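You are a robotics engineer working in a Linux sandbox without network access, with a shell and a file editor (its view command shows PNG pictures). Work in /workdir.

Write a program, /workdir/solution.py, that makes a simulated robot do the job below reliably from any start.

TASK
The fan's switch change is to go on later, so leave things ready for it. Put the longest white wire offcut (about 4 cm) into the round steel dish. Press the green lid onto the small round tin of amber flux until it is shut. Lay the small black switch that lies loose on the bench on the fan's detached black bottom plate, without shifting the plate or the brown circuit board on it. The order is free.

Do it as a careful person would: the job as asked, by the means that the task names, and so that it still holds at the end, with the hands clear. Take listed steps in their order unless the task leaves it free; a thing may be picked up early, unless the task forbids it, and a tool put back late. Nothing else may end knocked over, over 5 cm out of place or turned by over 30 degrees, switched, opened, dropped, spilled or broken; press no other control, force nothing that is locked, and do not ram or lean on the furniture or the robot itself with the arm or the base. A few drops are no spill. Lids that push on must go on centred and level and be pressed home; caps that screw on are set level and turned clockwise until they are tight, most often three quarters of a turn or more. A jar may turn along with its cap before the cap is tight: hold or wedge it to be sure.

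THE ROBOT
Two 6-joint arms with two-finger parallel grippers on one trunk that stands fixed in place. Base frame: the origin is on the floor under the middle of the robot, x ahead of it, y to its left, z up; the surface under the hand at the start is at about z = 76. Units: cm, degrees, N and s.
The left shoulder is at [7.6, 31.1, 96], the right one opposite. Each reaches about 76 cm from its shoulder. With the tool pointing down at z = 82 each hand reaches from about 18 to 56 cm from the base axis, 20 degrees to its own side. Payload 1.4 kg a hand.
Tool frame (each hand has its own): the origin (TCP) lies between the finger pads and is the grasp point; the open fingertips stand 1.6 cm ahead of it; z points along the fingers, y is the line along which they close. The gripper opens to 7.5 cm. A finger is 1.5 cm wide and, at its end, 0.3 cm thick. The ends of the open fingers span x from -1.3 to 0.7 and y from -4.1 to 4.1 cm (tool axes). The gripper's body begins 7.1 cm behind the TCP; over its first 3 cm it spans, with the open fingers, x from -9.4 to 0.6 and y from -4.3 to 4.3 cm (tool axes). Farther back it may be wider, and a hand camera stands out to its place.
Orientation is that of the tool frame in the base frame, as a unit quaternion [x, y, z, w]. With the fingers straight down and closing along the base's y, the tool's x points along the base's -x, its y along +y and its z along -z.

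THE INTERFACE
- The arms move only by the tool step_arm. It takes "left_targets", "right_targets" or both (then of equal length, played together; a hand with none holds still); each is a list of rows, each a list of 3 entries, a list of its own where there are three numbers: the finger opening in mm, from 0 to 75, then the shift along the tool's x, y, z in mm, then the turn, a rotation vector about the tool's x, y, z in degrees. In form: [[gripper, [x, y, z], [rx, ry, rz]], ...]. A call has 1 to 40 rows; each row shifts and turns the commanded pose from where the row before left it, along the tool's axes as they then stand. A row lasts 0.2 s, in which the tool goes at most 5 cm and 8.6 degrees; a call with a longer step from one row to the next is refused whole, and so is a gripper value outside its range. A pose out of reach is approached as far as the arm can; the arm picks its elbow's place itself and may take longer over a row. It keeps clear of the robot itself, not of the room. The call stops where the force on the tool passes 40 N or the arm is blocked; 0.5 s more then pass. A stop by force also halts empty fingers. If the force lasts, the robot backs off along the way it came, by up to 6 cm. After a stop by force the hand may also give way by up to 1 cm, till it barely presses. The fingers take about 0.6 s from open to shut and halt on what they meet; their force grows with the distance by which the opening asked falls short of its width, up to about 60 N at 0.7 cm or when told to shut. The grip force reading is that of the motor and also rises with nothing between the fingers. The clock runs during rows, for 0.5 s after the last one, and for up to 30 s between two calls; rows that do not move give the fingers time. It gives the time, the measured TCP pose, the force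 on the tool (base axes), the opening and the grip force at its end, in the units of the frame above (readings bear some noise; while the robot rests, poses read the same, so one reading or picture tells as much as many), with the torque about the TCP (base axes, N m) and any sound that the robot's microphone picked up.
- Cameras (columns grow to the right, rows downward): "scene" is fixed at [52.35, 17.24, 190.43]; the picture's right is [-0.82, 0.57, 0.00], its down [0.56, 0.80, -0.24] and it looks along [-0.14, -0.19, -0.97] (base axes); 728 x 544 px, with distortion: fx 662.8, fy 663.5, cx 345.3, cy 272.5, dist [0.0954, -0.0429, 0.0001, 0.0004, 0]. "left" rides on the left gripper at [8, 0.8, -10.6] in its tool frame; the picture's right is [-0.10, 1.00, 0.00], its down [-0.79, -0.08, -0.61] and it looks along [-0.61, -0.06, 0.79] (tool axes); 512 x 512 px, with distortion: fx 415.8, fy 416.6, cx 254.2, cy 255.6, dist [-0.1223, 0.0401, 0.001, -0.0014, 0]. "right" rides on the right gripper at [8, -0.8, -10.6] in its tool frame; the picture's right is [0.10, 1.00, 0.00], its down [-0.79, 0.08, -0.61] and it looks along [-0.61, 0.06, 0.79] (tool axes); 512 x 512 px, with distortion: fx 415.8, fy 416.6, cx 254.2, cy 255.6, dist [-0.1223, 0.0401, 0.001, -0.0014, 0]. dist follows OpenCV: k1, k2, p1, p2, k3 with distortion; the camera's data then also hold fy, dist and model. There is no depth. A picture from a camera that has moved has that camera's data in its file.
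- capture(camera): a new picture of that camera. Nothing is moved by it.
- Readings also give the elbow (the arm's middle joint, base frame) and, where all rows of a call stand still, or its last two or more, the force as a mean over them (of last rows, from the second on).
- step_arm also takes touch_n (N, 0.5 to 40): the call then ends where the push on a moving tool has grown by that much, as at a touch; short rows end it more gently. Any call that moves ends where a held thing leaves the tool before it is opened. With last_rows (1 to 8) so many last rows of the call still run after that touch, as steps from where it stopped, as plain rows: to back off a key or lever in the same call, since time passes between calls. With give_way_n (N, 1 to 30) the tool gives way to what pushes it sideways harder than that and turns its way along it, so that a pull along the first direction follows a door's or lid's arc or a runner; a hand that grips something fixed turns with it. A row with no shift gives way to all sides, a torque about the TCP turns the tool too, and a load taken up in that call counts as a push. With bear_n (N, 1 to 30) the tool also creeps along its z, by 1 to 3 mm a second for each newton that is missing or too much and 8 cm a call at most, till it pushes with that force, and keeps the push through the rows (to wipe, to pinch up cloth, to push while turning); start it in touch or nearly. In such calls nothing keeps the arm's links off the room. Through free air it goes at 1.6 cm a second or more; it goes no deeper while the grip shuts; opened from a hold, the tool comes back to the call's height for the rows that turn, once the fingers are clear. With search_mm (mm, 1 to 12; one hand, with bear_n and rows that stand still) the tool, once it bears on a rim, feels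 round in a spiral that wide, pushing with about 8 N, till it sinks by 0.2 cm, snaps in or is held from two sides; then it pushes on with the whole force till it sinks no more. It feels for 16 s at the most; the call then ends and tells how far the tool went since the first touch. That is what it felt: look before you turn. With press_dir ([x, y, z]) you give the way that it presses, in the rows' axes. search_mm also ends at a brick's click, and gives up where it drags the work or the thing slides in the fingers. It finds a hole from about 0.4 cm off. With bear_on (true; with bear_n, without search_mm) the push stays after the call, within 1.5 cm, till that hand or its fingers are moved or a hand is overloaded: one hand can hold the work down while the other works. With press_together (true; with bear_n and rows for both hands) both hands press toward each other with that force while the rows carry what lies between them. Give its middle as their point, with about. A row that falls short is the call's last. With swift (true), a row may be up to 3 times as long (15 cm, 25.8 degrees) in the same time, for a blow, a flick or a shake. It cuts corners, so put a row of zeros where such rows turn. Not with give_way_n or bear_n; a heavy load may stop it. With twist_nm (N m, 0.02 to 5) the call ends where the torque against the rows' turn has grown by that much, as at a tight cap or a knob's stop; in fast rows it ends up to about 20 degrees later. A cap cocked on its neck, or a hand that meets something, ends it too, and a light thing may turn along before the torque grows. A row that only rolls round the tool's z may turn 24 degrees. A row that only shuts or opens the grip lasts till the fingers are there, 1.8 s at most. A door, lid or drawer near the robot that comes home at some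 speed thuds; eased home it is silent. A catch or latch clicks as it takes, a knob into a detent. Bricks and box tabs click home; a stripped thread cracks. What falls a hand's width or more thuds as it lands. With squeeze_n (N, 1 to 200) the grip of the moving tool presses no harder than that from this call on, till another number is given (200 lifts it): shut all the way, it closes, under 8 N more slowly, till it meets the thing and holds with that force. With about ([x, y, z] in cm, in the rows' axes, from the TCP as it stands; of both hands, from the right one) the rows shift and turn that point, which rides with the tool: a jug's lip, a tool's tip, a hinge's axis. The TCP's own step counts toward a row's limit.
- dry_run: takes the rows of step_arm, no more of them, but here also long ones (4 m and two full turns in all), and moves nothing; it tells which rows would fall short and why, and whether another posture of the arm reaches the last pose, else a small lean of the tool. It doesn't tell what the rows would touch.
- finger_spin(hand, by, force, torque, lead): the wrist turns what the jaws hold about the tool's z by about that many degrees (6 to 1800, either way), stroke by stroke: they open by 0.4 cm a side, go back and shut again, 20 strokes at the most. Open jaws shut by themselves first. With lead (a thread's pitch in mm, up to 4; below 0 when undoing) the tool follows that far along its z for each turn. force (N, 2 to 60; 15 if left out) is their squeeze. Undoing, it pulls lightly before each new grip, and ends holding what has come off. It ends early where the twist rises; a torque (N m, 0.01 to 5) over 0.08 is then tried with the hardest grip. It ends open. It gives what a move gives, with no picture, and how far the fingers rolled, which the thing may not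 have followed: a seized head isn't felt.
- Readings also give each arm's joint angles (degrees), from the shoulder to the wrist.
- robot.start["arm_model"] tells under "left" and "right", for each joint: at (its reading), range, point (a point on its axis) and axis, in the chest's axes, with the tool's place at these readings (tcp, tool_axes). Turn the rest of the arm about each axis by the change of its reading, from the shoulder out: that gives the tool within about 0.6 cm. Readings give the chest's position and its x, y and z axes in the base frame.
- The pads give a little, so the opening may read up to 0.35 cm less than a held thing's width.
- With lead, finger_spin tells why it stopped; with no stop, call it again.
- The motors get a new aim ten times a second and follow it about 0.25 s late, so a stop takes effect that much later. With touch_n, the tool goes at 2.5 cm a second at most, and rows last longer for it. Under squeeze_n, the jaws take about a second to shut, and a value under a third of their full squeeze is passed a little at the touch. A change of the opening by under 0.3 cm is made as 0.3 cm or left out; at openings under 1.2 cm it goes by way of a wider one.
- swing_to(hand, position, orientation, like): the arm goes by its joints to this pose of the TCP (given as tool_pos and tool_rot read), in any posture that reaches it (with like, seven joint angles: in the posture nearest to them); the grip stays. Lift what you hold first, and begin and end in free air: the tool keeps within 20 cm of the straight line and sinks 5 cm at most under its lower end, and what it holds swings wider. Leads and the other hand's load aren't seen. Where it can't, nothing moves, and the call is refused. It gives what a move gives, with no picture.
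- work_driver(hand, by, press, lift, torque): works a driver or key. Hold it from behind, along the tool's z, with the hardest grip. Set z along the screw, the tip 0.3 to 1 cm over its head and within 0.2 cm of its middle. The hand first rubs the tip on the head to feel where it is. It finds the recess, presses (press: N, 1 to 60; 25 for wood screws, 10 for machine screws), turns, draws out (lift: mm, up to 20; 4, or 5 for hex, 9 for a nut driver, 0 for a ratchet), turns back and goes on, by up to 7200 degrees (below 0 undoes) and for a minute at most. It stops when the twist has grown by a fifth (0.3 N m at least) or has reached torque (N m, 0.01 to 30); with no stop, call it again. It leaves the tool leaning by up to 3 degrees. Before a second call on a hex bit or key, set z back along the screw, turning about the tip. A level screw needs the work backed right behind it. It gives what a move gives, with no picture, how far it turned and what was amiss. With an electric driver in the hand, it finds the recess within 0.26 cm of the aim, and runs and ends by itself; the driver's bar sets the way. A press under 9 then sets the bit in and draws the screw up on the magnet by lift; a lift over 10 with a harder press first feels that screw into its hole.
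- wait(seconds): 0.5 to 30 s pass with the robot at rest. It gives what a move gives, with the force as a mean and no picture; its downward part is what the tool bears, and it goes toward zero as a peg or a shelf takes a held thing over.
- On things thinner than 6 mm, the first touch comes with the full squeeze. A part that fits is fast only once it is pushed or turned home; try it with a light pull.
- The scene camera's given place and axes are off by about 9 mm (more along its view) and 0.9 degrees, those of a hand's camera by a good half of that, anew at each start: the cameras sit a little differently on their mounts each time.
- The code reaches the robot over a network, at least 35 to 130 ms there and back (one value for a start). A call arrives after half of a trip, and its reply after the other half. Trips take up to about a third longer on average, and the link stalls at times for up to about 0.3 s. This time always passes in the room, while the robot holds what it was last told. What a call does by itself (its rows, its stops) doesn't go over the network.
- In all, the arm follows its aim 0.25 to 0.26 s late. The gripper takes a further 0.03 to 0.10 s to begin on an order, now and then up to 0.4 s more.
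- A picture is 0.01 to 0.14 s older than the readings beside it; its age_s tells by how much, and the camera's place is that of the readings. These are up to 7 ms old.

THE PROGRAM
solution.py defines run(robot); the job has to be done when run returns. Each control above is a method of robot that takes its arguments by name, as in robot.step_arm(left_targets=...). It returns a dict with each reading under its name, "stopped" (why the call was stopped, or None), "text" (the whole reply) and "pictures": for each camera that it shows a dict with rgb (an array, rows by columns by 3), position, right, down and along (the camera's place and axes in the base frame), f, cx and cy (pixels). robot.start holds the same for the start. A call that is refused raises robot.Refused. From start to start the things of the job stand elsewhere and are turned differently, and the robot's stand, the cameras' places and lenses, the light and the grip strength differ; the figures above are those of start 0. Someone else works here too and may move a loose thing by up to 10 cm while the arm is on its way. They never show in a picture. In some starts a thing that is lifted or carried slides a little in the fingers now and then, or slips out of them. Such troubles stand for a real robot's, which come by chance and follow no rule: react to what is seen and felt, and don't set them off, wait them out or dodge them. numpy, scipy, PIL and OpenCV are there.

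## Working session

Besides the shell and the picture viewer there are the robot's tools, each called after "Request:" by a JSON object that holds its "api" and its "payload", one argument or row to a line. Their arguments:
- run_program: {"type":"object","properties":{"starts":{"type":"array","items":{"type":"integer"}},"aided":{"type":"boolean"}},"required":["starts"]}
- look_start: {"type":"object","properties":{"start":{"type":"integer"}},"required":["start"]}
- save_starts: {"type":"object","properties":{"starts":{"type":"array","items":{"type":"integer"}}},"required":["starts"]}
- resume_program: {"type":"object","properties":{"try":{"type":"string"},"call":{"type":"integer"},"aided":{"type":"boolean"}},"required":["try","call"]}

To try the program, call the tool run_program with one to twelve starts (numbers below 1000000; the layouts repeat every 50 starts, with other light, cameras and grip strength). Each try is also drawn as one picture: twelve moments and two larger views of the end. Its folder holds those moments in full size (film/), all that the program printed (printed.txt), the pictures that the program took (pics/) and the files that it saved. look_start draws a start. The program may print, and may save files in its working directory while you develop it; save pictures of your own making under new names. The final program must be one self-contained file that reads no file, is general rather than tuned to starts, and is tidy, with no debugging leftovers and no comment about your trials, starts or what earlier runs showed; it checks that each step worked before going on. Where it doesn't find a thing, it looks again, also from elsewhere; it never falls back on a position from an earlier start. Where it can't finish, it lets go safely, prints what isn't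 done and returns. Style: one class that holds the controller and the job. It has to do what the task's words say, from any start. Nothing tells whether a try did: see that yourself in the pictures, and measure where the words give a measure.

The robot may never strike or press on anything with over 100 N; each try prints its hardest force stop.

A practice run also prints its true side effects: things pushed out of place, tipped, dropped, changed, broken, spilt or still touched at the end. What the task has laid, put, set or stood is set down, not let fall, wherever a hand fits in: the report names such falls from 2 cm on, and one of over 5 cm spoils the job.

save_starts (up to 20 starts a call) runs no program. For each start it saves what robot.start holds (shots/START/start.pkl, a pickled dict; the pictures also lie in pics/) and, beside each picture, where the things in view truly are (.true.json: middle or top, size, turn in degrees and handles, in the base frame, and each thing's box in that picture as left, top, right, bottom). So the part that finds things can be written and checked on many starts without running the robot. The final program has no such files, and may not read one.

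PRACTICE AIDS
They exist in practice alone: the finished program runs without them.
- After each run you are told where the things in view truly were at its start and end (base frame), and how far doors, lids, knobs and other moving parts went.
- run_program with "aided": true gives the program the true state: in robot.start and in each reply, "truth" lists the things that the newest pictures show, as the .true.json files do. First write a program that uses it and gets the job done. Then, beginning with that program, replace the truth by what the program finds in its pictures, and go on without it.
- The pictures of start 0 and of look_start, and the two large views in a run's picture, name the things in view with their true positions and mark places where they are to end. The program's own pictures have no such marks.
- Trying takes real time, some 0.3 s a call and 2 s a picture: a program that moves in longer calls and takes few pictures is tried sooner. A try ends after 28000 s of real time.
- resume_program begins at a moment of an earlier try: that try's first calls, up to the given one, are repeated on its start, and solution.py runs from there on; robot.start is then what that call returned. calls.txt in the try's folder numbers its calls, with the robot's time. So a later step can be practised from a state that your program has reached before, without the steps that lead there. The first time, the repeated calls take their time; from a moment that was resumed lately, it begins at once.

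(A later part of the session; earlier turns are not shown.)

```bash
cd /workdir && cat src/job.py
```

```text
def combinations(*angles):
    return [grid.ravel() for grid in np.meshgrid(*angles)]


def yaw_of(axes):
    return heading(axes[:, 1]) - 90.0


def pitch_of(axes):
    return float(np.degrees(np.arcsin(-axes[2, 0])))


def slant(axes):
    """The way back along the fingers that rises by one."""
    return axes[:, 2] / axes[2, 2]


def gap(a, b):
    """The level distance between places."""
    return np.linalg.norm((a - b)[..., :2], axis=-1)


class Setback(Exception):
    """A step didn't go as it should; the job looks again and has another try."""


class OutOfReach(Setback):
    """This hand has no safe way to the place."""


class Job:
    """Drives the two arms, and does the job with them. Poses are those of the fingertips."""

    def __init__(self, robot):
        self.robot = robot
        self.reading = dict(robot.start)
        self.chest = np.array(robot.start["chest position"])
        self.models = robot.start["arm_model"]
        self.aim = {hand: self.pose(hand) for hand in SIDES}
        self.opening = {hand: self.width(hand) for hand in SIDES}
        self.mounts = {hand: self.calibrate(hand, robot.start["pictures"][hand]) for hand in SIDES}
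        self.parked = set()
        self.things = {}
        self.misses = {name: [] for name in KINDS}
        self.load = None
        self.carried = set()
        self.done = set()
        self.open_tin = None
        self.covered = False
        self.snapped = False

    # The job

    def run(self):
        steps = {"wire": (self.stow_wire, "the white wire offcut is not in the dish"),
                 "switch": (self.lay_switch, "the switch is not on the bottom plate"),
                 "lid": (self.shut_tin, "the flux tin is not shut")}
        faults = {}
        for name in list(steps) * TRIES:
            if name not in self.done:
                step, fault = steps[name]
                try:
                    self.tidy_up()
                    self.survey()
                    step()
                    self.done.add(name)
                except (Setback, self.robot.Refused) as setback:
                    faults[name] = f"{fault} ({setback})"
        self.tidy_up()
        undone = [fault for name, fault in faults.items() if name not in self.done]
        print("Not done: " + "; ".join(undone) if undone else "Done.")

    def stow_wire(self):
        hand = self.carrier("dish")
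        if "wire" in self.carried:
            self.go_and_confirm(hand, "wire", "dish")
            return
        self.fetch(hand, "wire", self.wire_grips)
        axes = self.drop_axes(hand, "dish")
        self.bring(hand, "dish", axes, -3.0, 6.3)
        self.sight("dish", self.look(hand), 5.0)
        self.set_down(hand, self.goal("dish") - along(yaw_of(axes)), axes)
        self.confirm(hand, "wire", "dish")

    def lay_switch(self):
        hand = self.carrier("plate")
        if "switch" in self.carried:
            self.go_and_confirm(hand, "switch", "plate")
            return
        self.fetch(hand, "switch", self.switch_grips)
        axes = self.drop_axes(hand, "plate")
        self.bring(hand, "plate", axes, -3.0, 7.3)
        self.sight("plate", self.look(hand), 5.0)
        self.set_down(hand, self.goal("plate"), axes)
        self.confirm(hand, "switch", "plate")

    def shut_tin(self):
        if self.snapped:
            return
        self.need("lid")
        lid = self.things["lid"].position
        self.covered = self.open_tin is not None and gap(lid, self.open_tin) < 4.5
        if self.covered:
            self.things["tin"] = sighting(self.open_tin)
            self.relay(self.nearer_hand(lid), "lid", self.lid_grips)
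            raise Setback("the lid sat askew on the tin")
        self.need("tin")
        self.open_tin = self.things["tin"].position
        hand = min(SIDES, key=lambda side: (self.seating_grips(side, self.things["lid"])[1].min(),
                                            gap(self.shoulder(side), self.open_tin)))
        self.fetch(hand, "lid", self.seating_grips, self.lid_grips)
        self.seat_lid(hand)
        for _ in range(2):
            self.press_lid(hand)
            if self.snapped:
                return
        raise Setback("the lid didn't snap home")

    def confirm(self, hand, name, holder):
        """See from close by that a thing lies in the dish, or on the plate."""
        axes = self.aim[hand][1]
        for back, height in ((2.0, 4.5), (0.5, 7.0), (3.5, 6.0)):
            self.go(hand, self.goal(holder) + height * UP - back * along(yaw_of(axes)), axes)
            view = self.look(hand)
            seen = KINDS[holder].spot(view, self.things[holder], 5.0)
            if seen:
                self.things[holder] = seen
                if (match_wire(view, self.goal(holder), 4.2).score > 0.34 if name == "wire"
                        else match_switch(view, self.goal(holder), 1.8).score > 0.32):
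                    return
        self.carried.discard(name)
        raise Setback(f"the {name} wasn't seen where it belongs")

    def go_and_confirm(self, hand, name, holder):
        """A thing has left the hand unseen, and may lie where it belongs."""
        self.travel(hand, self.goal(holder) + [-2.0, 0.0, 7.0], self.drop_axes(hand, holder), KINDS[name].opening)
        self.confirm(hand, name, holder)

    def tidy_up(self):
        """Put back whatever is held, and take both hands clear of the bench."""
        for attempt in range(4):
            try:
                if self.load and self.holding():
                    hand, name, (place, axes) = self.load.hand, self.load.name, self.load.home
                    self.carried.discard(name)
                    if attempt:
                        place = self.clear_spot()
                        axes = tool_axes(self.bearing(hand, place), 8.0)
                    self.set_down(hand, place, axes)
                self.load = None
                for hand in SIDES:
                    self.park(hand)
                return
            except (Setback, self.robot.Refused):
                continue

    # Finding things

    def survey(self):
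        """Find things in the scene camera, the large ones first, so that their parts aren't taken for small ones."""
        view = make_view(self.robot.capture(camera="scene")["pictures"]["scene"])
        self.things = {}
        for name, body in KINDS.items():
            if name == "lid" or name not in self.done:
                found = [seen for seen in body.find(view, *body.area) if all(
                    gap(seen.position, other.position) > KINDS[key].radius for key, other in self.things.items())]
                if found:
                    self.things[name] = max(found, key=lambda seen: self.promise(name, seen))

    def promise(self, name, seen):
        """A find counts for less where a hand has looked in vain, and toward the borders of the search."""
        middle, half = KINDS[name].area
        outlying = np.linalg.norm(np.maximum(np.abs(seen.position[:2] - middle) - 0.75 * half, 0))
        return seen.score * 0.4 ** self.looks_in_vain(name, seen.position) * np.exp(-outlying / 6)

    def looks_in_vain(self, name, place):
        return sum(gap(missed, place) < 4.0 for missed in self.misses[name])

    def need(self, name):
        if name not in self.things or len(self.misses[name]) >= 3:
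            self.search(name)

    def search(self, name):
        """Look for a thing with the hand cameras, all over the bench."""
        self.misses[name] = []
        self.things.pop(name, None)
        for hand, side in SIDES.items():
            for x, y in ((30, 24), (30, 8), (46, 8), (46, 24)):
                near = sighting((x, side * y))
                axes = tool_axes(self.bearing(hand, near.position), 10.0)
                self.travel(hand, near.position + [3.0, 0.0, TRAVEL_HEIGHT], axes)
                seen = KINDS[name].spot(self.look(hand), near, 12.0)
                if seen:
                    self.things[name] = seen
                    self.park(hand)
                    return
            self.park(hand)
        raise Setback(f"the {name} wasn't found")

    def sight(self, name, view, half):
        """Spot a thing in a hand's view, within `half` of its last place."""
        near = self.things[name]
        seen = KINDS[name].spot(view, near, half)
        if seen is None or gap(seen.position, near.position) > half:
            if not near.tracked:
                self.misses[name].append(near.position)
            raise Setback(f"the {name} isn't where it was")
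        seen.tracked = True
        self.things[name] = seen
        return seen

    def visit(self, hand, name):
        """Look at a thing from above, and shift all that the scene camera found into line with this hand."""
        place = self.things[name].position
        roll, pitch = combinations((0, -30, 30), (0, 10, 20, 30))
        axes = tool_axes(self.bearing(hand, place) + roll, pitch)
        back = 4.0 if self.looks_in_vain(name, place) else 1.0
        try:
            axes = self.choose(hand, name, place + 9.0 * UP, axes, pitch / 20 + np.abs(roll) / 30)
            self.travel(hand, place + (8.0 + back) * slant(axes) - back * along(yaw_of(axes)), axes)
        except Setback:
            self.misses[name].append(place)
            raise
        shift = (self.sight(name, self.look(hand), 9.0).position - place) * [1, 1, 0]
        for key, other in self.things.items():
            if key != name:
                other.position = other.position + shift

    def goal(self, name):
        """The point of a thing on which the job lays another."""
        thing = self.things[name]
        if name == "plate":
            return placed(CLEAR_PATCH, np.r_[thing.position, thing.yaw])
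        return thing.position + (DISH_FLOOR if name == "dish" else RIM_HEIGHT) * UP

    # Choosing hands and grips

    def shoulder(self, hand):
        return self.chest + self.models[hand]["point"][0]

    def bearing(self, hand, place):
        return heading(place - self.shoulder(hand))

    def nearer_hand(self, place):
        return min(SIDES, key=lambda hand: gap(self.shoulder(hand), place))

    def carrier(self, holder):
        self.need(holder)
        return self.nearer_hand(self.goal(holder))

    def overlap(self, points, ignore):
        """How far any of these points (rows of them) come into the room that other things take, or the robot."""
        x, y, z = np.moveaxis(points, -1, 0)
        depths = [np.zeros_like(z), np.minimum(ROBOT_FRONT - x, ROBOT_TOP - z)]
        if "plate" in self.things:
            depths += [np.minimum(self.things["plate"].position[1] - offset - y, BENCH_Z + height - z)
                       for offset, height in CLUTTER]
        for name, thing in self.things.items():
            if name not in ignore:
                body, distance = KINDS[name], gap(points, thing.position)
                inside = np.minimum(body.radius - distance, distance - body.hollow if body.hollow else np.inf)
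                depths.append(np.minimum(inside + 1.2, BENCH_Z + body.height + 0.8 - z))
        return np.max(depths, axis=(0, -1))

    def effort(self, hand, name, tip, axes):
        """For rows of tool axes: how hard it is to come down to a thing with the fingertips at `tip`."""
        strain = np.maximum(*(arm_strain(self.models[hand], tip + rise * UP - self.chest, axes) for rise in (0.0, 5.0)))
        ignore = () if name == "dish" else ("lid", "tin") if name == "lid" and self.covered else (name,)
        opening = KINDS["lid" if name == "tin" else name].opening
        return strain + 6.0 * self.overlap(hand_points(tip, axes, opening), ignore)

    def choose(self, hand, name, tip, axes, cost):
        cost = cost + self.effort(hand, name, tip, axes)
        if cost.min() > 15.0:
            raise OutOfReach(f"the {hand} hand has no safe way to the {name}")
        return axes[cost.argmin()]

    def wire_grips(self, hand, wire):
        """Fingers across the wire; it turns into line as they shut."""
        flip, skew, pitch, lean = combinations((0, 180), (0, -12, 12, -25, 25), (-15, -8, 0, 8, 15, 22, 30), (0, -8, 8))
        cost = (skew / 15) ** 2 + ((pitch - 5) / 20) ** 2 + (lean / 6) ** 2
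        return tool_axes(wire.yaw + flip + skew, pitch, lean), cost

    def switch_grips(self, hand, switch):
        """Fingers on the switch's flange, pitched so that it won't come down on the plate button first."""
        flip, skew, pitch, lean = combinations((0, 180), (0, -10, 10), (-15, -8, 0, 8, 15, 22, 30), (0, -8, 8))
        pitch_change = pitch_of(self.drop_axes(self.carrier("plate"), "plate")) - pitch
        dip = SWITCH_DIP + np.where(flip, pitch_change, -pitch_change)
        cost = (np.maximum(dip - 20, 0) / 6) ** 2 + (np.minimum(dip, 0) / 12) ** 2
        cost += (skew / 8) ** 2 + ((pitch - 12) / 20) ** 2 + (lean / 6) ** 2
        return tool_axes(switch.yaw + flip + skew, pitch, lean), cost

    def lid_grips(self, hand, lid):
        roll, pitch = combinations(np.arange(-105, 106, 15), np.arange(0, 31, 5))
        return tool_axes(self.bearing(hand, lid.position) + roll, pitch), (roll / 70) ** 2 + (pitch / 17) ** 2

    def seating_grips(self, hand, lid):
        """Grips on the lid that the arm can repeat over the tin, so that the lid arrives there level."""
        axes, cost = self.lid_grips(hand, lid)
        rim = self.goal("tin")
        at_tin = self.effort(hand, "tin", rim, self.swing(hand, lid.position, rim) @ axes)
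        return axes, cost + at_tin + self.effort(hand, "lid", lid.position, axes) / 2

    def swing(self, hand, start, end):
        """The turn of the whole arm about its shoulder from one place to another."""
        return turn(np.radians(self.bearing(hand, end) - self.bearing(hand, start)) * UP)

    def drop_axes(self, hand, holder):
        place = self.goal(holder)
        bearing = self.bearing(hand, place)
        roll, pitch = combinations((0, -20, 20), np.arange(0, 41, 4))
        cost = (roll / 20) ** 2 + ((pitch - 10) / 25) ** 2
        return self.choose(hand, holder, place + 1.5 * along(bearing), tool_axes(bearing + roll, pitch), cost)

    def clear_spot(self):
        """A clear place on the bench between the two arms."""
        x, y = combinations(np.arange(29.0, 42.0), np.arange(-12.0, 13.0))
        places = np.column_stack([x, y, np.full(len(x), BENCH_Z)])
        crowding = sum(np.maximum(KINDS[name].radius + 7.0 - gap(places, thing.position), 0.0)
                       for name, thing in self.things.items())
        return places[np.argmin(np.hypot(x - 34.0, y) + 5.0 * crowding)]

    # Picking and placing

    def fetch(self, hand, name, grips, relay_grips=None):
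        """Take a thing in this hand. If it can't get at it, the other hand first lays it between the two."""
        self.need(name)
        try:
            self.pick(hand, name, grips)
        except OutOfReach:
            self.park(hand)
            self.relay(next(side for side in SIDES if side != hand), name, relay_grips or grips)
            self.pick(hand, name, grips)
        self.carried.add(name)

    def relay(self, hand, name, grips):
        self.pick(hand, name, grips)
        place, axes = self.clear_spot(), self.load.home[1]
        self.set_down(hand, place, turn(np.radians(self.bearing(hand, place) - yaw_of(axes)) * UP) @ axes)
        self.things[name] = sighting(place)
        self.park(hand)

    def pick(self, hand, name, grips):
        """Come down on a thing, looking again on the way, and lift it.

        The touch of the bench tells by how much the hand is lower than it reads (`sink`), which corrects the last look.
        """
        self.visit(hand, name)
        body, thing = KINDS[name], self.things[name]
        axes = self.choose(hand, name, thing.position, *grips(hand, thing))
        self.opening[hand] = body.opening
        level, tilts, sink, rises = np.eye(3), [], 0.0, (6.0, 2.1, 0.0)
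        for _ in range(3):
            for rise in rises:
                self.go(hand, thing.position + (sink + body.height + 0.9) * UP + rise * slant(axes), level @ axes)
                view = self.look(hand)
                thing = self.sight(name, moved_view(view, -sink * UP), 2.5)
                tilts.append(thing.tilt)
                level = turn(np.mean(tilts, axis=0))
            touched = self.lower(hand, thing.position + sink * UP, 0.0 if name == "lid" and self.covered else 1.5)
            tip, now = self.pose(hand)
            sink = hand_points(tip, now, body.opening)[:, 2].min() - BENCH_Z if touched else 0.0
            thing = self.sight(name, moved_view(view, -sink * UP), 2.5)
            if gap(thing.position, tip) < 0.55:
                break
            self.nudge(hand, 4.0 * UP)
            rises = (3.6, 0.0)
        else:
            raise Setback(f"the fingers didn't come down round the {name}")
        if touched:
            self.nudge(hand, 0.6 * UP)
        tip, now = self.pose(hand)
        self.grip(hand, body.width + 1.0)
        self.grip(hand, 0.0, SQUEEZE)
        self.load = SimpleNamespace(hand=hand, name=name, home=(tip, self.aim[hand][1]), tilt=np.mean(tilts, axis=0),
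                                    foot=(thing.position + sink * UP - tip) @ now)
        del self.things[name]
        self.go(hand, tip + 3.0 * UP, self.aim[hand][1], pace=1.0)
        if not self.holding():
            raise Setback(f"the {name} didn't stay in the fingers")

    def holding(self):
        width = KINDS[self.load.name].width
        return max(0.06, width - 0.6) < self.width(self.load.hand) < width + 0.7

    def bring(self, hand, holder, axes, ahead, height):
        """Carry the load to where the hand can see its goal."""
        place = self.goal(holder) * [1, 1, 0] + (BENCH_Z + height) * UP
        self.carry(hand, place + ahead * along(yaw_of(axes)), axes)

    def set_down(self, hand, place, axes):
        """Lower the load till it or the fingertips rest on what is there, and let go."""
        self.carry(hand, place + 3.2 * UP, axes)
        self.settle(hand, place + 1.6 * UP, 0.4)
        if not self.lower(hand, place, 1.5, steer=False):
            raise Setback(f"nothing was felt under the {self.load.name}")
        self.release(hand)

    def release(self, hand):
        self.nudge(hand, 0.5 * UP)
        self.grip(hand, min(7.5, self.width(hand) + 1.4), 200.0)
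        self.load = None
        self.nudge(hand, 4.0 * UP)

    # The lid

    def seat_lid(self, hand):
        """Set the lid on the tin, level and centred by seeing both in one picture, and let go."""
        swing = self.swing(hand, self.load.home[0], self.goal("tin"))
        self.things["tin"].tilt = swing @ self.load.tilt
        self.bring(hand, "tin", swing @ self.load.home[1], 2.0, RIM_HEIGHT + 5.0)
        tin = self.sight("tin", self.look_past_lid(hand)[0], 5.0)
        rim, upright = self.goal("tin"), turn(tin.tilt) @ UP
        for _ in range(3):
            for height in (3.6, 2.6, 1.8):
                self.settle(hand, rim + height * UP - self.pose(hand)[1] @ self.load.foot, 0.12)
                lid, rim = self.lid_over_rim(hand, rim)
                target = self.pose(hand)[0] + rim - lid[:3] + ((lid[:3] - rim) @ upright) * (upright - UP)
                askew = np.cross(normal_of(lid), upright)
                if height > 2.0 and np.linalg.norm(askew) > np.radians(4.0):
                    self.go(hand, self.aim[hand][0], turn(askew) @ self.aim[hand][1])
            if not self.lower(hand, target, 1.8):
                raise Setback("the tin wasn't felt under the lid")
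            if gap(self.pose(hand)[0], target) < 0.2:
                break
            self.nudge(hand, 6.0 * UP)
        else:
            raise Setback("the lid didn't come down centred")
        self.things["lid"] = sighting(rim, foot=rim[2] - 0.4)
        self.release(hand)

    def look_past_lid(self, hand):
        """A view in which the held lid is masked, and the lid's pose."""
        view, (tip, axes) = self.look(hand), self.pose(hand)
        guess = np.r_[tip + axes @ self.load.foot, self.things["tin"].tilt[:2]]
        lid, found = fit_lid(view, guess, (0.5, 0.5, 0.3, 0.08, 0.08))
        if found < 0.5:
            raise Setback("the lid has slipped in the fingers")
        self.load.foot = (lid[:3] - tip) @ axes
        hide(view, lid_outline(view, lid)[0], 7)
        return view, lid

    def lid_over_rim(self, hand, rim):
        """The pose of the held lid, and the middle of the tin's rim as it shows beside the lid."""
        view, lid = self.look_past_lid(hand)
        x, found = fit_rim(view, np.r_[rim, self.things["tin"].tilt[:2]], (0.4, 0.4, 0.04, 0.002, 0.002), (8, 4, 2))
        if found < 0.12:
            raise Setback("the tin isn't under the lid")
        return lid, x[:3]

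    def press_lid(self, hand):
        """Press on the lid's middle with shut fingertips till it snaps home.

        A lid that lies off centre tips down where it overhangs, so it is also pushed toward its high side.
        """
        lid, axes = self.sight("lid", self.look(hand), 2.5), self.aim[hand][1]
        top = lid.position + KINDS["lid"].height * UP - axes @ [0.3, 0.0, 0.0]
        uphill = np.cross(UP, lid.tilt - self.things["tin"].tilt)
        tipped = np.linalg.norm(uphill) > np.radians(5.0)
        self.nudge(hand, 2.0 * UP)
        self.grip(hand, 0.0, 2 * SQUEEZE)
        self.go(hand, top + 1.2 * UP, axes)
        self.lower(hand, top, 1.5)
        centred = self.pose(hand)[0] + (0.6 * unit(uphill) if tipped else 0.0)
        try:
            for depth in [0.0] * (4 if tipped else 0) + [0.35] * 34:
                if self.snapped or np.linalg.norm(self.force(hand)) > PRESS_FORCE:
                    break
                self.nudge(hand, 0.6 * (centred - self.pose(hand)[0]) * [1, 1, 0] - depth * UP)
        finally:
            self.go(hand, self.pose(hand)[0], axes, pace=1.0)
            self.nudge(hand, 3.5 * UP)

    # The arms

    def pose(self, hand):
        axes = Rotation.from_quat(self.reading[hand + "_tool_rot"]).as_matrix()
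        return self.reading[hand + "_tool_pos"] + axes @ TIP, axes

    def width(self, hand):
        return self.reading[hand + "_gripper_width"]

    def force(self, hand):
        return self.reading[hand + "_wrist_force"]

    def command(self, hand, poses, **options):
        """Move the commanded pose through these poses, one a row."""
        rows, (tip, axes) = [], self.aim[hand]
        for next_tip, next_axes in poses:
            shift = (next_tip - next_axes @ TIP - tip + axes @ TIP) @ axes
            rows.append([10.0 * self.opening[hand], (10 * shift).tolist(),
                         np.degrees(turn_between(axes, next_axes) @ axes).tolist()])
            tip, axes = next_tip, next_axes
        reply = self.robot.step_arm(**{hand + "_targets": rows}, **options)
        self.reading.update(reply)
        self.parked.discard(hand)
        self.snapped |= "snap" in str(reply.get("heard"))
        fell_short = "as far as the arm can" in reply["text"] or gap(self.pose(hand)[0], tip) > 7.0
        if reply["stopped"] or fell_short:
            self.aim[hand] = self.pose(hand)
            raise Setback(reply["stopped"] or f"the {hand} arm fell short")
        self.aim[hand] = tip, axes

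    def go(self, hand, tip, axes, pace=2.0, heights=None):
        """An eased move in a straight line, or at the `heights` asked for along it.

        The wrist rolls the way that keeps it off its limit.
        """
        start, start_axes = self.aim[hand]
        yaws = [self.bearing(hand, p) + wrap(yaw_of(a) - self.bearing(hand, p)) for p, a in (self.aim[hand], (tip, axes))]
        roll = np.radians(yaws[1] - yaws[0]) * UP
        bend = turn_between(start_axes, turn(-roll) @ axes)
        angle = np.degrees(np.linalg.norm(roll) + np.linalg.norm(bend))
        count = int(np.ceil(max(np.linalg.norm(tip - start) / pace, angle / 5.5, 1)))
        shares = np.arange(1, count + 1) / count
        shares -= 0.4 * np.sin(2 * np.pi * shares) / (2 * np.pi)
        points = start + np.outer(shares, tip - start)
        if heights:
            points[:, 2] = heights(points)
        poses = [(point, turn(share * roll) @ turn(share * bend) @ start_axes) for point, share in zip(points, shares)]
        for first in range(0, count, 40):
            self.command(hand, poses[first:first + 40])

    def nudge(self, hand, shift):
        self.go(hand, self.aim[hand][0] + shift, self.aim[hand][1], pace=1.0)

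    def settle(self, hand, tip, tolerance):
        """Come down to a point by the readings, making up for the arm's sag and friction."""
        for _ in range(5):
            error = tip - self.pose(hand)[0]
            if np.linalg.norm(error[:2]) < tolerance and error[2] > -0.25 - tolerance:
                break
            self.nudge(hand, np.r_[0.9 * error[:2], min(0.0, 0.7 * error[2])])

    def lower(self, hand, tip, beyond, steer=True):
        """Creep down over a point, at most `beyond` past it; tells whether something stopped the hand."""
        heights, forces = [], []
        for _ in range(36):
            now = self.pose(hand)[0]
            if now[2] < tip[2] - beyond + 0.1:
                break
            if now[2] > self.aim[hand][0][2]:
                heights.append(now[2])
                forces.append(self.force(hand)[2])
            steps = 3 if now[2] < tip[2] + 1.6 else 5
            stalled = len(heights) > steps and heights[-1 - steps] - heights[-1] < 0.07 * steps
            if stalled or (forces and forces[-1] - min(forces) > 7.0):
                if steps > 3:
                    raise Setback("the hand met something on its way down")
                return True
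            self.nudge(hand, np.r_[steer * np.clip(0.5 * (tip - now)[:2], -0.2, 0.2), -0.25])
        return False

    def grip(self, hand, opening, squeeze=None):
        self.opening[hand] = opening
        self.command(hand, [self.aim[hand]] * (2 if opening else 4), **({"squeeze_n": squeeze} if squeeze else {}))

    def travel(self, hand, tip, axes, opening=7.5):
        """Take an empty hand somewhere, well over all that stands on the bench."""
        (start, start_axes), level = self.aim[hand], BENCH_Z + TRAVEL_HEIGHT
        if start[2] < level:
            self.go(hand, np.r_[start[:2], level], start_axes, pace=3.0)
        self.opening[hand] = opening
        self.go(hand, np.r_[tip[:2], max(tip[2], level)], axes, pace=3.0)
        if tip[2] < level:
            self.go(hand, tip, axes)

    def carry(self, hand, tip, axes):
        """Take the load somewhere: low over the bare bench, and rising in time for what stands on it."""
        start, start_axes = self.aim[hand]
        girth = KINDS[self.load.name].radius + 2.0

        def heights(points):
            slopes = [end[2] - gap(points, end) for end in (start, tip)]
            for name, thing in self.things.items():
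                clearance = np.maximum(gap(points, thing.position) - KINDS[name].radius - girth, 0.0)
                slopes.append(BENCH_Z + KINDS[name].height + 2.2 - clearance)
            return np.maximum(np.max(slopes, axis=0), np.clip(self.load.home[0][2], BENCH_Z, BENCH_Z + 1.0) + 3.0)

        if heights(start) > start[2] + 0.5:
            self.go(hand, np.r_[start[:2], heights(start)], start_axes)
        self.go(hand, tip, axes, heights=heights)
        if self.aim[hand][0][2] > tip[2] + 0.1:
            self.go(hand, tip, axes)
        if not self.holding():
            raise Setback(f"the {self.load.name} slipped out of the fingers")

    def park(self, hand):
        """Up and out to the side, clear of the scene camera's view and of the other arm."""
        if hand not in self.parked:
            self.travel(hand, PARK * [1, SIDES[hand], 1], tool_axes(20.0 * SIDES[hand]))
            self.parked.add(hand)

    # The hand cameras

    def calibrate(self, hand, picture):
        """A hand camera's true place and axes in the tool frame."""
        view, (tip, axes) = make_view(picture), self.pose(hand)
        view.place, view.axes = (view.place - tip) @ axes + TIP, axes.T @ view.axes
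        return fit_camera_mount(view, self.width(hand))[0]

    def look(self, hand):
        view, (tip, axes) = make_view(self.robot.capture(camera=hand)["pictures"][hand]), self.pose(hand)
        view.place, view.axes = tip + axes @ (self.mounts[hand].place - TIP), axes @ self.mounts[hand].axes
        hide_gripper(view, tip - axes @ TIP, axes, self.width(hand))
        return view


def run(robot):
    Job(robot).run()
```

```bash
cd /workdir && cat src/geo.py src/vis1.py src/vis2.py src/vis3.py src/arm.py | head -c 29000
```

```text
def unit(v):
    v = np.asarray(v, float)
    return v / np.linalg.norm(v, axis=-1, keepdims=True)


def turn(rotvec):
    return Rotation.from_rotvec(rotvec).as_matrix()


def turn_between(start, end):
    """Rotation vector (base axes) that takes one orientation to another."""
    return Rotation.from_matrix(end @ np.swapaxes(start, -1, -2)).as_rotvec()


def tool_axes(yaw, pitch=0.0, lean=0.0):
    """Fingers down with the camera behind them, pitched toward the heading `yaw` and leaning to its left."""
    angles = np.stack(np.broadcast_arrays(yaw, np.negative(pitch), lean), axis=-1)
    return Rotation.from_euler("ZYX", angles, degrees=True).as_matrix() * [-1.0, 1.0, -1.0]


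def wrap(degrees):
    return (degrees + 180.0) % 360.0 - 180.0


def heading(v):
    return float(np.degrees(np.arctan2(v[1], v[0])))


def along(degrees):
    return np.array([np.cos(np.radians(degrees)), np.sin(np.radians(degrees)), 0.0])


def polyline(corners, spacing):
    """Points spread over a polyline, and the line's direction at each."""
    points, tangents = [], []
    corners = np.asarray(corners, float)
    for a, b in zip(corners[:-1], corners[1:]):
        n = max(1, int(round(np.linalg.norm(b - a) / spacing)))
        points.append(a + np.outer((np.arange(n) + 0.5) / n, b - a))
        tangents.append(np.tile(unit(b - a), (n, 1)))
    return np.vstack(points), np.vstack(tangents)


def make_view(picture):
    """A picture with its lens and pose. `hidden` marks pixels that show the robot."""
    axes = np.column_stack([picture["right"], picture["down"], picture["along"]])
    rgb = np.asarray(picture["rgb"], np.float32)
    lens = np.array([[picture["f"], 0, picture["cx"]], [0, picture.get("fy", picture["f"]), picture["cy"]], [0, 0, 1]])
    return SimpleNamespace(rgb=rgb, grey=rgb.mean(axis=2), lens=lens,
                           dist=np.array(picture.get("dist", [0] * 5), float),
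                           place=np.array(picture["position"], float),
                           axes=Rotation.from_matrix(axes).as_matrix(),
                           hidden=np.zeros(rgb.shape[:2], np.float32))


def project(view, points):
    q = (np.asarray(points, float) - view.place) @ view.axes
    depth = np.maximum(q[..., 2], 1e-3)
    x, y = np.clip(q[..., 0] / depth, -2, 2), np.clip(q[..., 1] / depth, -2, 2)
    k1, k2, p1, p2, k3 = view.dist
    r2 = np.minimum(x * x + y * y, 1.2)
    gain = 1 + r2 * (k1 + r2 * (k2 + r2 * k3))
    u = x * gain + 2 * p1 * x * y + p2 * (r2 + 2 * x * x)
    v = y * gain + 2 * p2 * x * y + p1 * (r2 + 2 * y * y)
    return np.stack([u, v], axis=-1) * np.diag(view.lens)[:2] + view.lens[:2, 2]


def back_project(view, pixels, z):
    """Where the rays through these pixels meet the level plane at height z."""
    xy = cv2.undistortPoints(np.asarray(pixels, float).reshape(-1, 1, 2), view.lens, view.dist).reshape(-1, 2)
    rays = np.column_stack([xy, np.ones(len(xy))]) @ view.axes.T
    return view.place + rays * ((z - view.place[2]) / np.minimum(rays[:, 2], -1e-3))[:, None]


def sample(image, pixels, outside=None):
    pixels = np.asarray(pixels, np.float32)
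    grid = pixels if pixels.ndim == 3 else pixels.reshape(1, -1, 2)
    border = cv2.BORDER_REPLICATE if outside is None else cv2.BORDER_CONSTANT
    values = cv2.remap(image, grid, None, cv2.INTER_LINEAR, borderMode=border, borderValue=outside or 0)
    return values.reshape(pixels.shape[:-1] + image.shape[2:])


def in_sight(view, pixels):
    return sample(view.hidden, pixels, outside=1.0) < 0.01


def edge_pixels(view, points, tangents):
    """Pixels of an outline, and its normals in the picture (to the right of its course)."""
    pixels = project(view, points)
    course = unit(project(view, points + 0.01 * tangents) - pixels + 1e-12)
    return pixels, np.stack([-course[..., 1], course[..., 0]], axis=-1)


def edge_strength(image, pixels, normals, gap=1.5):
    return sample(image, pixels + gap * normals) - sample(image, pixels - gap * normals)


def fit_outline(view, image, outline, guess, leeway, reaches, least, ridge=False):
    """Fit a model's outline to the steps (or bright lines) of an image.

    `outline(x)` gives pixels and normals that point to the brighter side; `leeway` is how far
    each parameter may stray from `guess`. Gives the parameters, and for each outline point
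    whether it is in sight and whether an edge of at least `least` was found on it.
    """
    guess = np.asarray(guess, float)
    x = guess.copy()
    for reach in reaches:
        pixels, normals = outline(x)
        steps = np.arange(-reach, reach + 0.01, 0.5)
        probes = pixels[:, None] + steps[None, :, None] * normals[:, None]
        side = normals[:, None]
        if ridge:
            response = sample(image, probes) - 0.5 * (sample(image, probes + 2.5 * side)
                                                      + sample(image, probes - 2.5 * side))
        else:
            response = edge_strength(image, probes, side, 1.0)
        best = np.argmax(response * (1 - 0.4 * (steps / reach) ** 2), axis=1).clip(1, len(steps) - 2)
        before, peak, after = (response[np.arange(len(best)), best + k] for k in (-1, 0, 1))
        shift = steps[best] + np.clip(0.25 * (after - before) / np.maximum(2 * peak - before - after, 1e-6), -0.5, 0.5)
        found = pixels + shift[:, None] * normals
        seen = in_sight(view, found)
        used = seen & (peak > least)
        if used.sum() < 8:
            return x, seen, np.zeros_like(seen)
        scale = max(0.6, reach / 5)
        for _ in range(4):
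            def misfit(p):
                return ((outline(p)[0] - found) * normals).sum(axis=1)
            error = misfit(x)
            slopes = np.column_stack([(misfit(x + 1e-3 * d) - error) * 1e3 for d in np.diag(leeway)])
            weighted = slopes.T * (used / (scale ** 2 + error ** 2))
            x = x - leeway * np.linalg.solve(weighted @ slopes + np.eye(len(x)), weighted @ error + (x - guess) / leeway)
    return x, seen, used & (np.abs(misfit(x)) < 1.2)


def moved_view(view, shift, rotvec=(0.0, 0.0, 0.0)):
    return SimpleNamespace(**{**vars(view), "place": view.place + shift, "axes": turn(rotvec) @ view.axes})


def log_grey(view, blur=0.8):
    return cv2.GaussianBlur(np.log(view.grey + 10), (0, 0), blur)


def fit_camera_mount(view, opening):
    """Correct a hand camera's pose (given in tool axes) by the fingers that it sees."""
    points, tangents = polyline(FINGER + [0, opening / 2, 0], 0.2)
    points, tangents = np.vstack([points, points * MIRROR]), np.vstack([-tangents, tangents * MIRROR])
    image = log_grey(view)
    span = np.arange(-1.8, 1.81, 0.2)
    shifts = np.stack(np.meshgrid(span, span, span), axis=-1).reshape(-1, 3)
    pixels, normals = edge_pixels(view, points[None, ::2] - shifts[:, None], tangents[None, ::2])
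    shift = shifts[np.clip(edge_strength(image, pixels, normals, 4), -0.3, 0.3).mean(axis=1).argmax()]
    x, _, on_edge = fit_outline(view, image, lambda p: edge_pixels(moved_view(view, p[:3], p[3:]), points, tangents),
                                np.r_[shift, 0, 0, 0], np.repeat([0.5, 0.006], 3), (8, 4, 2), 0.04)
    return moved_view(view, x[:3], x[3:]), on_edge.mean()


def hide(view, outline, border):
    pixels = outline.round().astype(np.int32)
    cv2.fillPoly(view.hidden, [pixels], 1.0)
    cv2.polylines(view.hidden, [pixels], True, 1.0, border)


def hide_gripper(view, position, axes, opening):
    outline = np.vstack([FINGER[0] + [-2.5, 0, -3], FINGER, FINGER[-1] + [0.1, 1.1, -1.5]]) + [0, opening / 2, 0]
    body = np.array([[0.7, -9, -5.5], [0.7, 0, -5.5], [0.7, 9, -5.5], [0.7, 9, -7.5], [0.7, -9, -7.5], [0.7, -9, -5.5]])
    for shape in (outline, outline * MIRROR, body):
        hide(view, project(view, position + polyline(shape, 0.1)[0] @ axes.T), 5)
    view.hidden[int(0.85 * len(view.hidden)):] = 1.0


def circle(x, radius, height=0.0, count=96):
    """A circle round x[:3], tilted by x[3:5], and its direction (clockwise from above)."""
    angles = np.linspace(0, 2 * np.pi, count, endpoint=False)
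    radial = np.column_stack([np.cos(angles), np.sin(angles), np.zeros(count)])
    axes = turn([x[3], x[4], 0.0])
    return x[:3] + (radius * radial + height * UP) @ axes.T, np.cross(radial, UP) @ axes.T


def normal_of(x):
    return turn([x[3], x[4], 0.0]) @ UP


def greenness(rgb):
    return (rgb[..., 1] - 0.5 * (rgb[..., 0] + rgb[..., 2])) / (rgb.sum(axis=-1) + 40)


def lid_outline(view, x):
    """The lid's silhouette: at each bearing, the outermost of its profile's circles."""
    rings = [edge_pixels(view, *circle(x, radius, height)) for radius, height in LID_PROFILE]
    pixels, inward = np.array([ring[0] for ring in rings]), rings[1][1]
    outermost = (pixels * inward).sum(axis=2).argmin(axis=0)
    return pixels[outermost, np.arange(len(inward))], inward


def fit_lid(view, guess, leeway=(1.0, 1.0, 1.0, 0.08, 0.08)):
    """The lid's pose (middle of its lower edge, two tilts), and the share of its outline found."""
    image = greenness(cv2.GaussianBlur(view.rgb, (0, 0), 0.8))
    x, _, on_edge = fit_outline(view, image, lambda p: lid_outline(view, p), guess, np.array(leeway),
                                (16, 10, 5, 3, 2), 0.012)
    return x, on_edge.mean()


def fit_rim(view, guess, leeway, reaches):
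    """The pose of the tin's bright rim, and the share of it found."""
    image = np.log(cv2.GaussianBlur(view.rgb[..., 1] + 2 * view.rgb[..., 2], (0, 0), 0.8) + 60)
    x, _, on_edge = fit_outline(view, image, lambda p: edge_pixels(view, *circle(p, RIM_RADIUS)), guess,
                                np.array(leeway), reaches, 0.06, ridge=True)
    return x, on_edge.mean()


def plan_view(view, centre, half, cell, height):
    """The picture laid flat on the level `height` over the bench; rows run along x, columns along y."""
    xs, ys = (c + np.arange(-h, h + cell / 2, cell) for c, h in zip(centre[:2], np.broadcast_to(half, 2)))
    grid = np.stack(np.meshgrid(xs, ys, [BENCH_Z + height], indexing="ij"), axis=-1)[:, :, 0]
    pixels = project(view, grid)
    return SimpleNamespace(rgb=sample(view.rgb, pixels), seen=in_sight(view, pixels), grid=grid, cell=cell)


def stencil(plan, reach):
    span = np.arange(-round(reach / plan.cell), round(reach / plan.cell) + 1) * plan.cell
    return np.meshgrid(span, span, indexing="ij")


def mean_over(plan, image, shape, least=0.4):
    """The mean of the seen part of an image under a shape, at every place; NaN where too little is seen."""
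    kernel, seen = (shape / shape.sum()).astype(np.float32), plan.seen.astype(np.float32)
    share = cv2.filter2D(seen, -1, kernel, borderType=cv2.BORDER_CONSTANT)
    total = cv2.filter2D(image.astype(np.float32) * seen, -1, kernel, borderType=cv2.BORDER_CONSTANT)
    return np.where(share > least, total / np.maximum(share, least), np.nan)


def disc_and_surround(plan, image, radius, ring):
    """The mean over a disc, and the highest mean among eight sectors of a ring round it."""
    u, v = stencil(plan, ring[1])
    distance, sector = np.hypot(u, v), np.floor(np.arctan2(v, u) / (np.pi / 4)) % 8
    around = [mean_over(plan, image, (distance > ring[0]) & (distance < ring[1]) & (sector == k)) for k in range(8)]
    return mean_over(plan, image, distance < radius), np.fmax.reduce(around)


def edge_field(plan, faint, blur=0.8, sharp=False):
    """Each cell's edge direction as a doubled angle, so that it doesn't matter which side is brighter.

    With `sharp`, soft shadows and reflections are left out.
    """
    image = cv2.GaussianBlur(np.log(plan.rgb + 10), (0, 0), blur)
    if sharp:
        image -= cv2.GaussianBlur(image, (0, 0), 4 * blur)
    gx, gy = cv2.Sobel(image, cv2.CV_32F, 0, 1) / 8, cv2.Sobel(image, cv2.CV_32F, 1, 0) / 8
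    weight = plan.seen / ((gx * gx + gy * gy).mean(axis=2) + faint ** 2)
    return [(part.mean(axis=2) * weight).astype(np.float32) for part in (gx * gx - gy * gy, 2 * gx * gy)]


def outline_score(plan, field, points, normals):
    """At every place: how well the edges follow an outline laid there (1 at best)."""
    cells = np.round(points[:, :2] / plan.cell).astype(int)
    pad, doubled = np.abs(cells).max(), 2 * np.arctan2(normals[:, 1], normals[:, 0])
    score = 0.0
    for part, weights in zip(field, (np.cos(doubled), np.sin(doubled))):
        kernel = np.zeros((2 * pad + 1, 2 * pad + 1), np.float32)
        np.add.at(kernel, tuple((cells + pad).T), weights / len(points))
        score = score + cv2.filter2D(part, -1, kernel, borderType=cv2.BORDER_CONSTANT)
    return score


def peaks(plan, score, least, apart=3.0, count=5):
    """The best places of a score map, best first."""
    score, found = np.nan_to_num(score, nan=-9.0), []
    while len(found) < count and score.max() > least:
        place = plan.grid[np.unravel_index(score.argmax(), score.shape)]
        found.append(sighting(place, score=score.max()))
        score[np.linalg.norm(plan.grid - place, axis=-1) < apart] = -9.0
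    return found


def sighting(position, yaw=0.0, score=0.0, foot=BENCH_Z, tilt=(0.0, 0.0)):
    """Where a thing stands (z is that of its foot), its heading, how well it was seen and how it seems tilted.

    It is `tracked` once a hand camera has seen it from close by.
    """
    return SimpleNamespace(position=np.array([position[0], position[1], foot]), yaw=float(yaw), score=float(score),
                           tilt=np.array([tilt[0], tilt[1], 0.0]), tracked=False)


def find_lid(view, centre, half):
    plan = plan_view(view, centre, half, 0.2, 0.6)
    red, green, blue = np.log(plan.rgb + 15).transpose(2, 0, 1)
    inside, around = disc_and_surround(plan, np.minimum(green - red, 3 * (green - blue)).clip(-0.1, 0.35), 2.7, (3.3, 4.3))
    return peaks(plan, inside - around, 0.08)


def find_tin(view, centre, half):
    """Round, amber things of the tin's size; glare can wash the amber out."""
    plan = plan_view(view, centre, np.add(half, 3.0), 0.2, RIM_HEIGHT)
    red, green, blue = np.log(plan.rgb + 15).transpose(2, 0, 1)
    inside, around = disc_and_surround(plan, np.minimum(red - blue, 2 * (green - blue)).clip(0.0, 0.6), 2.4, (2.9, 3.9))
    warm = disc_and_surround(plan, red - green, 2.4, (2.9, 3.9))[0] > 0.0
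    rim = circle(np.zeros(5), RIM_RADIUS)[0]
    return peaks(plan, warm * (outline_score(plan, edge_field(plan, 0.08), rim, rim) + 0.5 * (inside - around)), 0.4)


def find_wire(view, centre, half):
    """Straight pale bars of the offcut's length and thickness; its thin tail is left out."""
    plan = plan_view(view, centre, half, 0.08, WIRE_RADIUS)
    image = cv2.GaussianBlur(np.log(plan.rgb[..., 1:].mean(axis=2) + 15), (0, 0), 0.8)
    image = cv2.morphologyEx(image, cv2.MORPH_OPEN, np.ones((3, 3), np.uint8))
    ridge = cv2.morphologyEx(image, cv2.MORPH_TOPHAT, cv2.getStructuringElement(cv2.MORPH_ELLIPSE, (13, 13)))
    crest = cv2.dilate(ridge, np.ones((15, 15), np.uint8))
    bars = (ridge > 0.48 * crest) & (ridge > 0.08) & plan.seen
    _, labels, stats, _ = cv2.connectedComponentsWithStats(bars.astype(np.uint8))
    found = []
    for label in np.flatnonzero(np.abs(stats[:, cv2.CC_STAT_AREA] * plan.cell ** 2 - 1.7) < 1.0):
        points = plan.grid[labels == label][:, :2]
        spread, directions = np.linalg.eigh(np.cov(points.T))
        width, length = np.sqrt(12 * spread)
        if abs(length - WIRE_LENGTH) < 0.7 and 0.25 < width < 0.7:
            found.append(sighting(points.mean(axis=0), heading(directions[:, 1]), ridge[labels == label].mean()))
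    return sorted(found, key=lambda seen: -seen.score)


def find_switch(view, centre, half):
    """Small things that stand out from the bare bench all round them."""
    plan = plan_view(view, centre, np.add(half, 3.0), 0.15, 0.6)
    grey = cv2.GaussianBlur(plan.rgb.mean(axis=2), (0, 0), 0.7)
    ground = cv2.medianBlur(np.where(plan.seen, grey, np.median(grey[plan.seen]) if plan.seen.any() else 0).astype(np.uint8), 27)
    contrast = np.abs(np.log((grey + 10) / (ground + 10.0)))
    inside, around = disc_and_surround(plan, (contrast - 0.15).clip(0, 0.5), 1.4, (2.0, 3.0))
    score = inside.clip(0, 0.12) + 0.1 * inside - 4 * around
    return peaks(plan, np.where((np.abs(plan.grid[..., :2] - centre[:2]) <= half).all(axis=-1), score, 0), 0.01, count=8)


def placed(points, x):
    """Points of a model that stands at x[:3] and heads x[3] degrees."""
    return x[:3] + np.asarray(points, float) @ turn(np.radians(x[3]) * UP).T


def shape_outline(view, parts, place, yaw):
    """The edges of convex parts as this camera sees them on the level of `place`, and their normals."""
    lines = []
    for part in parts:
        corners = placed(part, np.r_[place, yaw])
        flat = view.place + (corners - view.place) * ((place[2] - view.place[2]) / (corners[:, 2:] - view.place[2]))
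        hull = cv2.convexHull((flat - place)[:, :2].astype(np.float32))[:, 0]
        lines.append(polyline(np.vstack([hull, hull[:1]]), 0.08))
    points, tangents = (np.vstack(part) for part in zip(*lines))
    return points, tangents[:, ::-1] * [1, -1]


def match_shape(view, parts, middle, half, yaws):
    """Place and heading of a small thing whose middle lies within `half` of this one, seen from close by."""
    plan = plan_view(view, middle, half + 2.0, 0.045, middle[2] - BENCH_Z)
    field = edge_field(plan, 0.02, 1.0, sharp=True)
    within = np.linalg.norm(plan.grid - middle, axis=-1) < half
    found = [sighting(middle)]
    for yaw in yaws:
        score = within * outline_score(plan, field, *shape_outline(view, parts, middle, yaw))
        found += [sighting(seen.position, yaw, seen.score) for seen in peaks(plan, score, 0.0, count=1)]
    return max(found, key=lambda seen: seen.score)


def match_wire(view, foot, half, yaws=range(0, 180, 5)):
    return match_shape(view, [WIRE_SHAPE], foot + WIRE_RADIUS * UP, half, yaws)


def match_switch(view, foot, half, yaws=range(-180, 180, 5)):
    """The best match among the ways in which the switch can rest."""
    found = []
    for roll, dip, weight in SWITCH_RESTS:
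        axes = Rotation.from_euler("xy", [roll, dip], degrees=True)
        body, cover, flange, button = (axes.apply(part) for part in SWITCH_PARTS)
        tops = [part[np.argsort(-part[:, 2])[:4]] for part in (body if roll else cover, flange)]
        found.append(match_shape(view, [body, button] + tops, foot + SWITCH_MIDDLE * UP, half, yaws))
        found[-1].score *= weight
    return max(found, key=lambda seen: seen.score)


def find_dish(view, centre, half):
    """Round rims of the dish's size."""
    plan = plan_view(view, centre, np.add(half, DISH_RADIUS), 0.2, DISH_HEIGHT)
    rim = circle(np.zeros(5), DISH_RADIUS)[0]
    return peaks(plan, outline_score(plan, edge_field(plan, 0.04), rim, rim), 0.3, apart=8.0)


def find_plate(view, centre, half):
    """The black plate by its outline; the brown board on it tells which way round it lies."""
    plan = plan_view(view, centre, np.add(half, 11.0), 0.3, PLATE_OUTLINE[0, 2])
    field, (points, tangents) = edge_field(plan, 0.12), polyline(PLATE_OUTLINE, 0.3)
    found = []
    for yaw in range(-180, 180, 3):
        pose = np.array([0, 0, 0, yaw])
        score = outline_score(plan, field, placed(points, pose), placed(np.cross(tangents, UP), pose))
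        for seen in peaks(plan, score, 0.35, count=1):
            marks = [sample(view.rgb, project(view, placed(polyline(line, 0.2)[0], np.r_[seen.position, yaw])))
                     for line in (BOARD_LINE, HOUSING_LINE)]
            brown, black = (np.median(np.log((rgb[:, 0] + 10) / (rgb[:, 1] + 10))) for rgb in marks)
            found.append(sighting(seen.position, yaw, seen.score + np.clip(brown - black, -0.15, 0.15)))
    return sorted(found, key=lambda seen: -seen.score)[:1]


def match_housing(view, plate, half):
    """The plate's pose from close by, by its housing's corner and vents; their size tells how far off they are."""
    middle = np.array([-6.0, 5.4, CLEAR_PATCH[2]])
    lines = [polyline(HOUSING_CORNER, 0.15)] + [polyline(vent, 0.07) for vent in VENTS]
    points, tangents = (np.vstack(part) for part in zip(*lines))
    found = [sighting(plate.position, plate.yaw)]
    for rise in np.arange(-1.5, 2.1, 0.25):
        plan = plan_view(view, placed(middle, np.r_[plate.position, plate.yaw]), half + 3.0, 0.07, middle[2] + rise)
        field = edge_field(plan, 0.05, 0.8)
        for yaw in plate.yaw + np.arange(-12, 13, 3):
            pose = np.array([0, 0, 0, yaw])
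            score = outline_score(plan, field, placed(points - middle, pose), placed(np.cross(tangents, UP), pose))
            for seen in peaks(plan, score, 0.0, count=1):
                found.append(sighting(seen.position - placed(middle, pose), yaw, seen.score, BENCH_Z + rise))
    return max(found, key=lambda seen: seen.score)


def spot_wire(view, near, half):
    if near.tracked:
        best = match_wire(view, near.position, half, near.yaw + np.arange(-9, 10, 3))
        return best if best.score > 0.55 else None
    return next((seen for seen in find_wire(view, near.position, half + WIRE_LENGTH / 2) if seen.score > 0.3), None)


def spot_switch(view, near, half):
    if near.tracked:
        best = match_switch(view, near.position, half, near.yaw + np.arange(-15, 16, 5))
        return best if best.score > 0.28 else None
    places = [seen.position for seen in find_switch(view, near.position, half)[:3]] + [near.position]
    best = max((match_switch(view, place, 2.0) for place in places), key=lambda seen: seen.score)
    return best if best.score > 0.38 else None


def spot_lid(view, near, half):
    places = [near.position] + [seen.position for seen in find_lid(view, near.position, half + 3.0)[:2]]
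    x, found = max((fit_lid(view, np.r_[place, 0, 0]) for place in places), key=lambda fit: fit[1])
    return sighting(x, 0.0, found, x[2], x[3:]) if found > 0.6 else None


def spot_tin(view, near, half):
    places = [near.position] + [seen.position for seen in find_tin(view, near.position, half)[:2]]
    fits = [fit_rim(view, np.r_[place + RIM_HEIGHT * UP, near.tilt[:2]], (1.0, 1.0, 0.6, 0.01, 0.01), (12, 8, 4, 2))
            for place in places]
    x, found = max(fits, key=lambda fit: fit[1])
    return sighting(x, 0.0, found, x[2] - RIM_HEIGHT, x[3:]) if found > 0.3 else None


def spot_dish(view, near, half):
    return next((seen for seen in find_dish(view, near.position, half) if seen.score > 0.36), None)


def spot_plate(view, near, half):
    seen = match_housing(view, near, half)
    return seen if seen.score > 0.45 else None


def kind(find, spot, area, radius, height, hollow=0.0, opening=3.0, width=0.0):
    """How a thing is found from afar and spotted from close by, the room that it takes, and how it is held."""
    return SimpleNamespace(**locals())


KINDS = {"plate": kind(find_plate, spot_plate, FAR_AREA, 10.5, 4.0),
         "dish": kind(find_dish, spot_dish, FAR_AREA, 7.5, DISH_HEIGHT, hollow=5.5),
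         "lid": kind(find_lid, spot_lid, NEAR_AREA, 2.9, 0.8, opening=7.5, width=5.8),
         "tin": kind(find_tin, spot_tin, NEAR_AREA, 2.7, RIM_HEIGHT),
         "wire": kind(find_wire, spot_wire, NEAR_AREA, 2.0, 0.4, opening=2.0, width=0.4),
         "switch": kind(find_switch, spot_switch, NEAR_AREA, 1.8, 1.5, opening=3.2, width=1.2)}




def arm_pose(model, joints):
    """Fingertip positions, tool axes and Jacobians (chest's axes) for rows of joint angles in degrees."""
    rotation, shift = np.tile(np.eye(3), (len(joints), 1, 1)), np.zeros((len(joints), 3))
    hinges = []
    for axis, point, angle in zip(model["axis"], model["point"], np.radians(joints - model["at"]).T):
        axis, point = rotation @ axis, rotation @ point + shift
        hinge = turn(axis * angle[:, None])
        rotation, shift = hinge @ rotation, point + np.einsum("nij,nj->ni", hinge, shift - point)
        hinges.append((axis, point))
    axes = rotation @ np.transpose(model["tool_axes"])
    tips = rotation @ model["tcp"] + shift + axes @ TIP
    return tips, axes, np.stack([np.hstack([np.cross(axis, tips - point), 20 * axis]) for axis, point in hinges], axis=-1)


def arm_strain(model, tip, axes):
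    """How near its limits the arm is with the fingertips at `tip` (chest's axes), for rows of tool axes.

    0 is at ease; out of reach is infinite.
    """
    joints = np.tile(np.array(model["at"], float), (len(axes), 1))
    joints[:, 0] += model["axis"][0][2] * wrap(heading(tip - model["point"][0]) - heading(np.subtract(model["point"][4], model["point"][0])))
    joints[:, -1] = 0.0
    low, high = np.transpose(model["range"])
    for _ in range(25):
        tips, now, jacobian = arm_pose(model, joints)
        error = np.hstack([tip - tips, 20 * turn_between(now, axes)])[..., None]
        across = np.swapaxes(jacobian, 1, 2)
        step = np.degrees(np.linalg.solve(across @ jacobian + np.eye(7), across @ error)[..., 0])
        joints = np.clip(joints + step / np.maximum(np.abs(step).max(axis=1, keepdims=True) / 25, 1), low, high)
    room = np.minimum(joints - low, high - joints)
    room[:, 3] = (room[:, 3] - 12) / 2
    room = room[:, high > low].min(axis=1)
    return np.where((np.abs(error).max(axis=(1, 2)) < 0.1) & (room > 2), (np.maximum(20 - room, 0) / 10) ** 2, np.inf)


def hand_points(tip, axes, opening):
    """Points that span the hand's bulk, for rows of tool axes."""
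    finger = FINGER_BULK + [0, opening / 2, 0]
    return tip + (np.vstack([finger, finger * MIRROR, CAMERA_BULK]) - TIP) @ np.swapaxes(axes, -1, -2)
```

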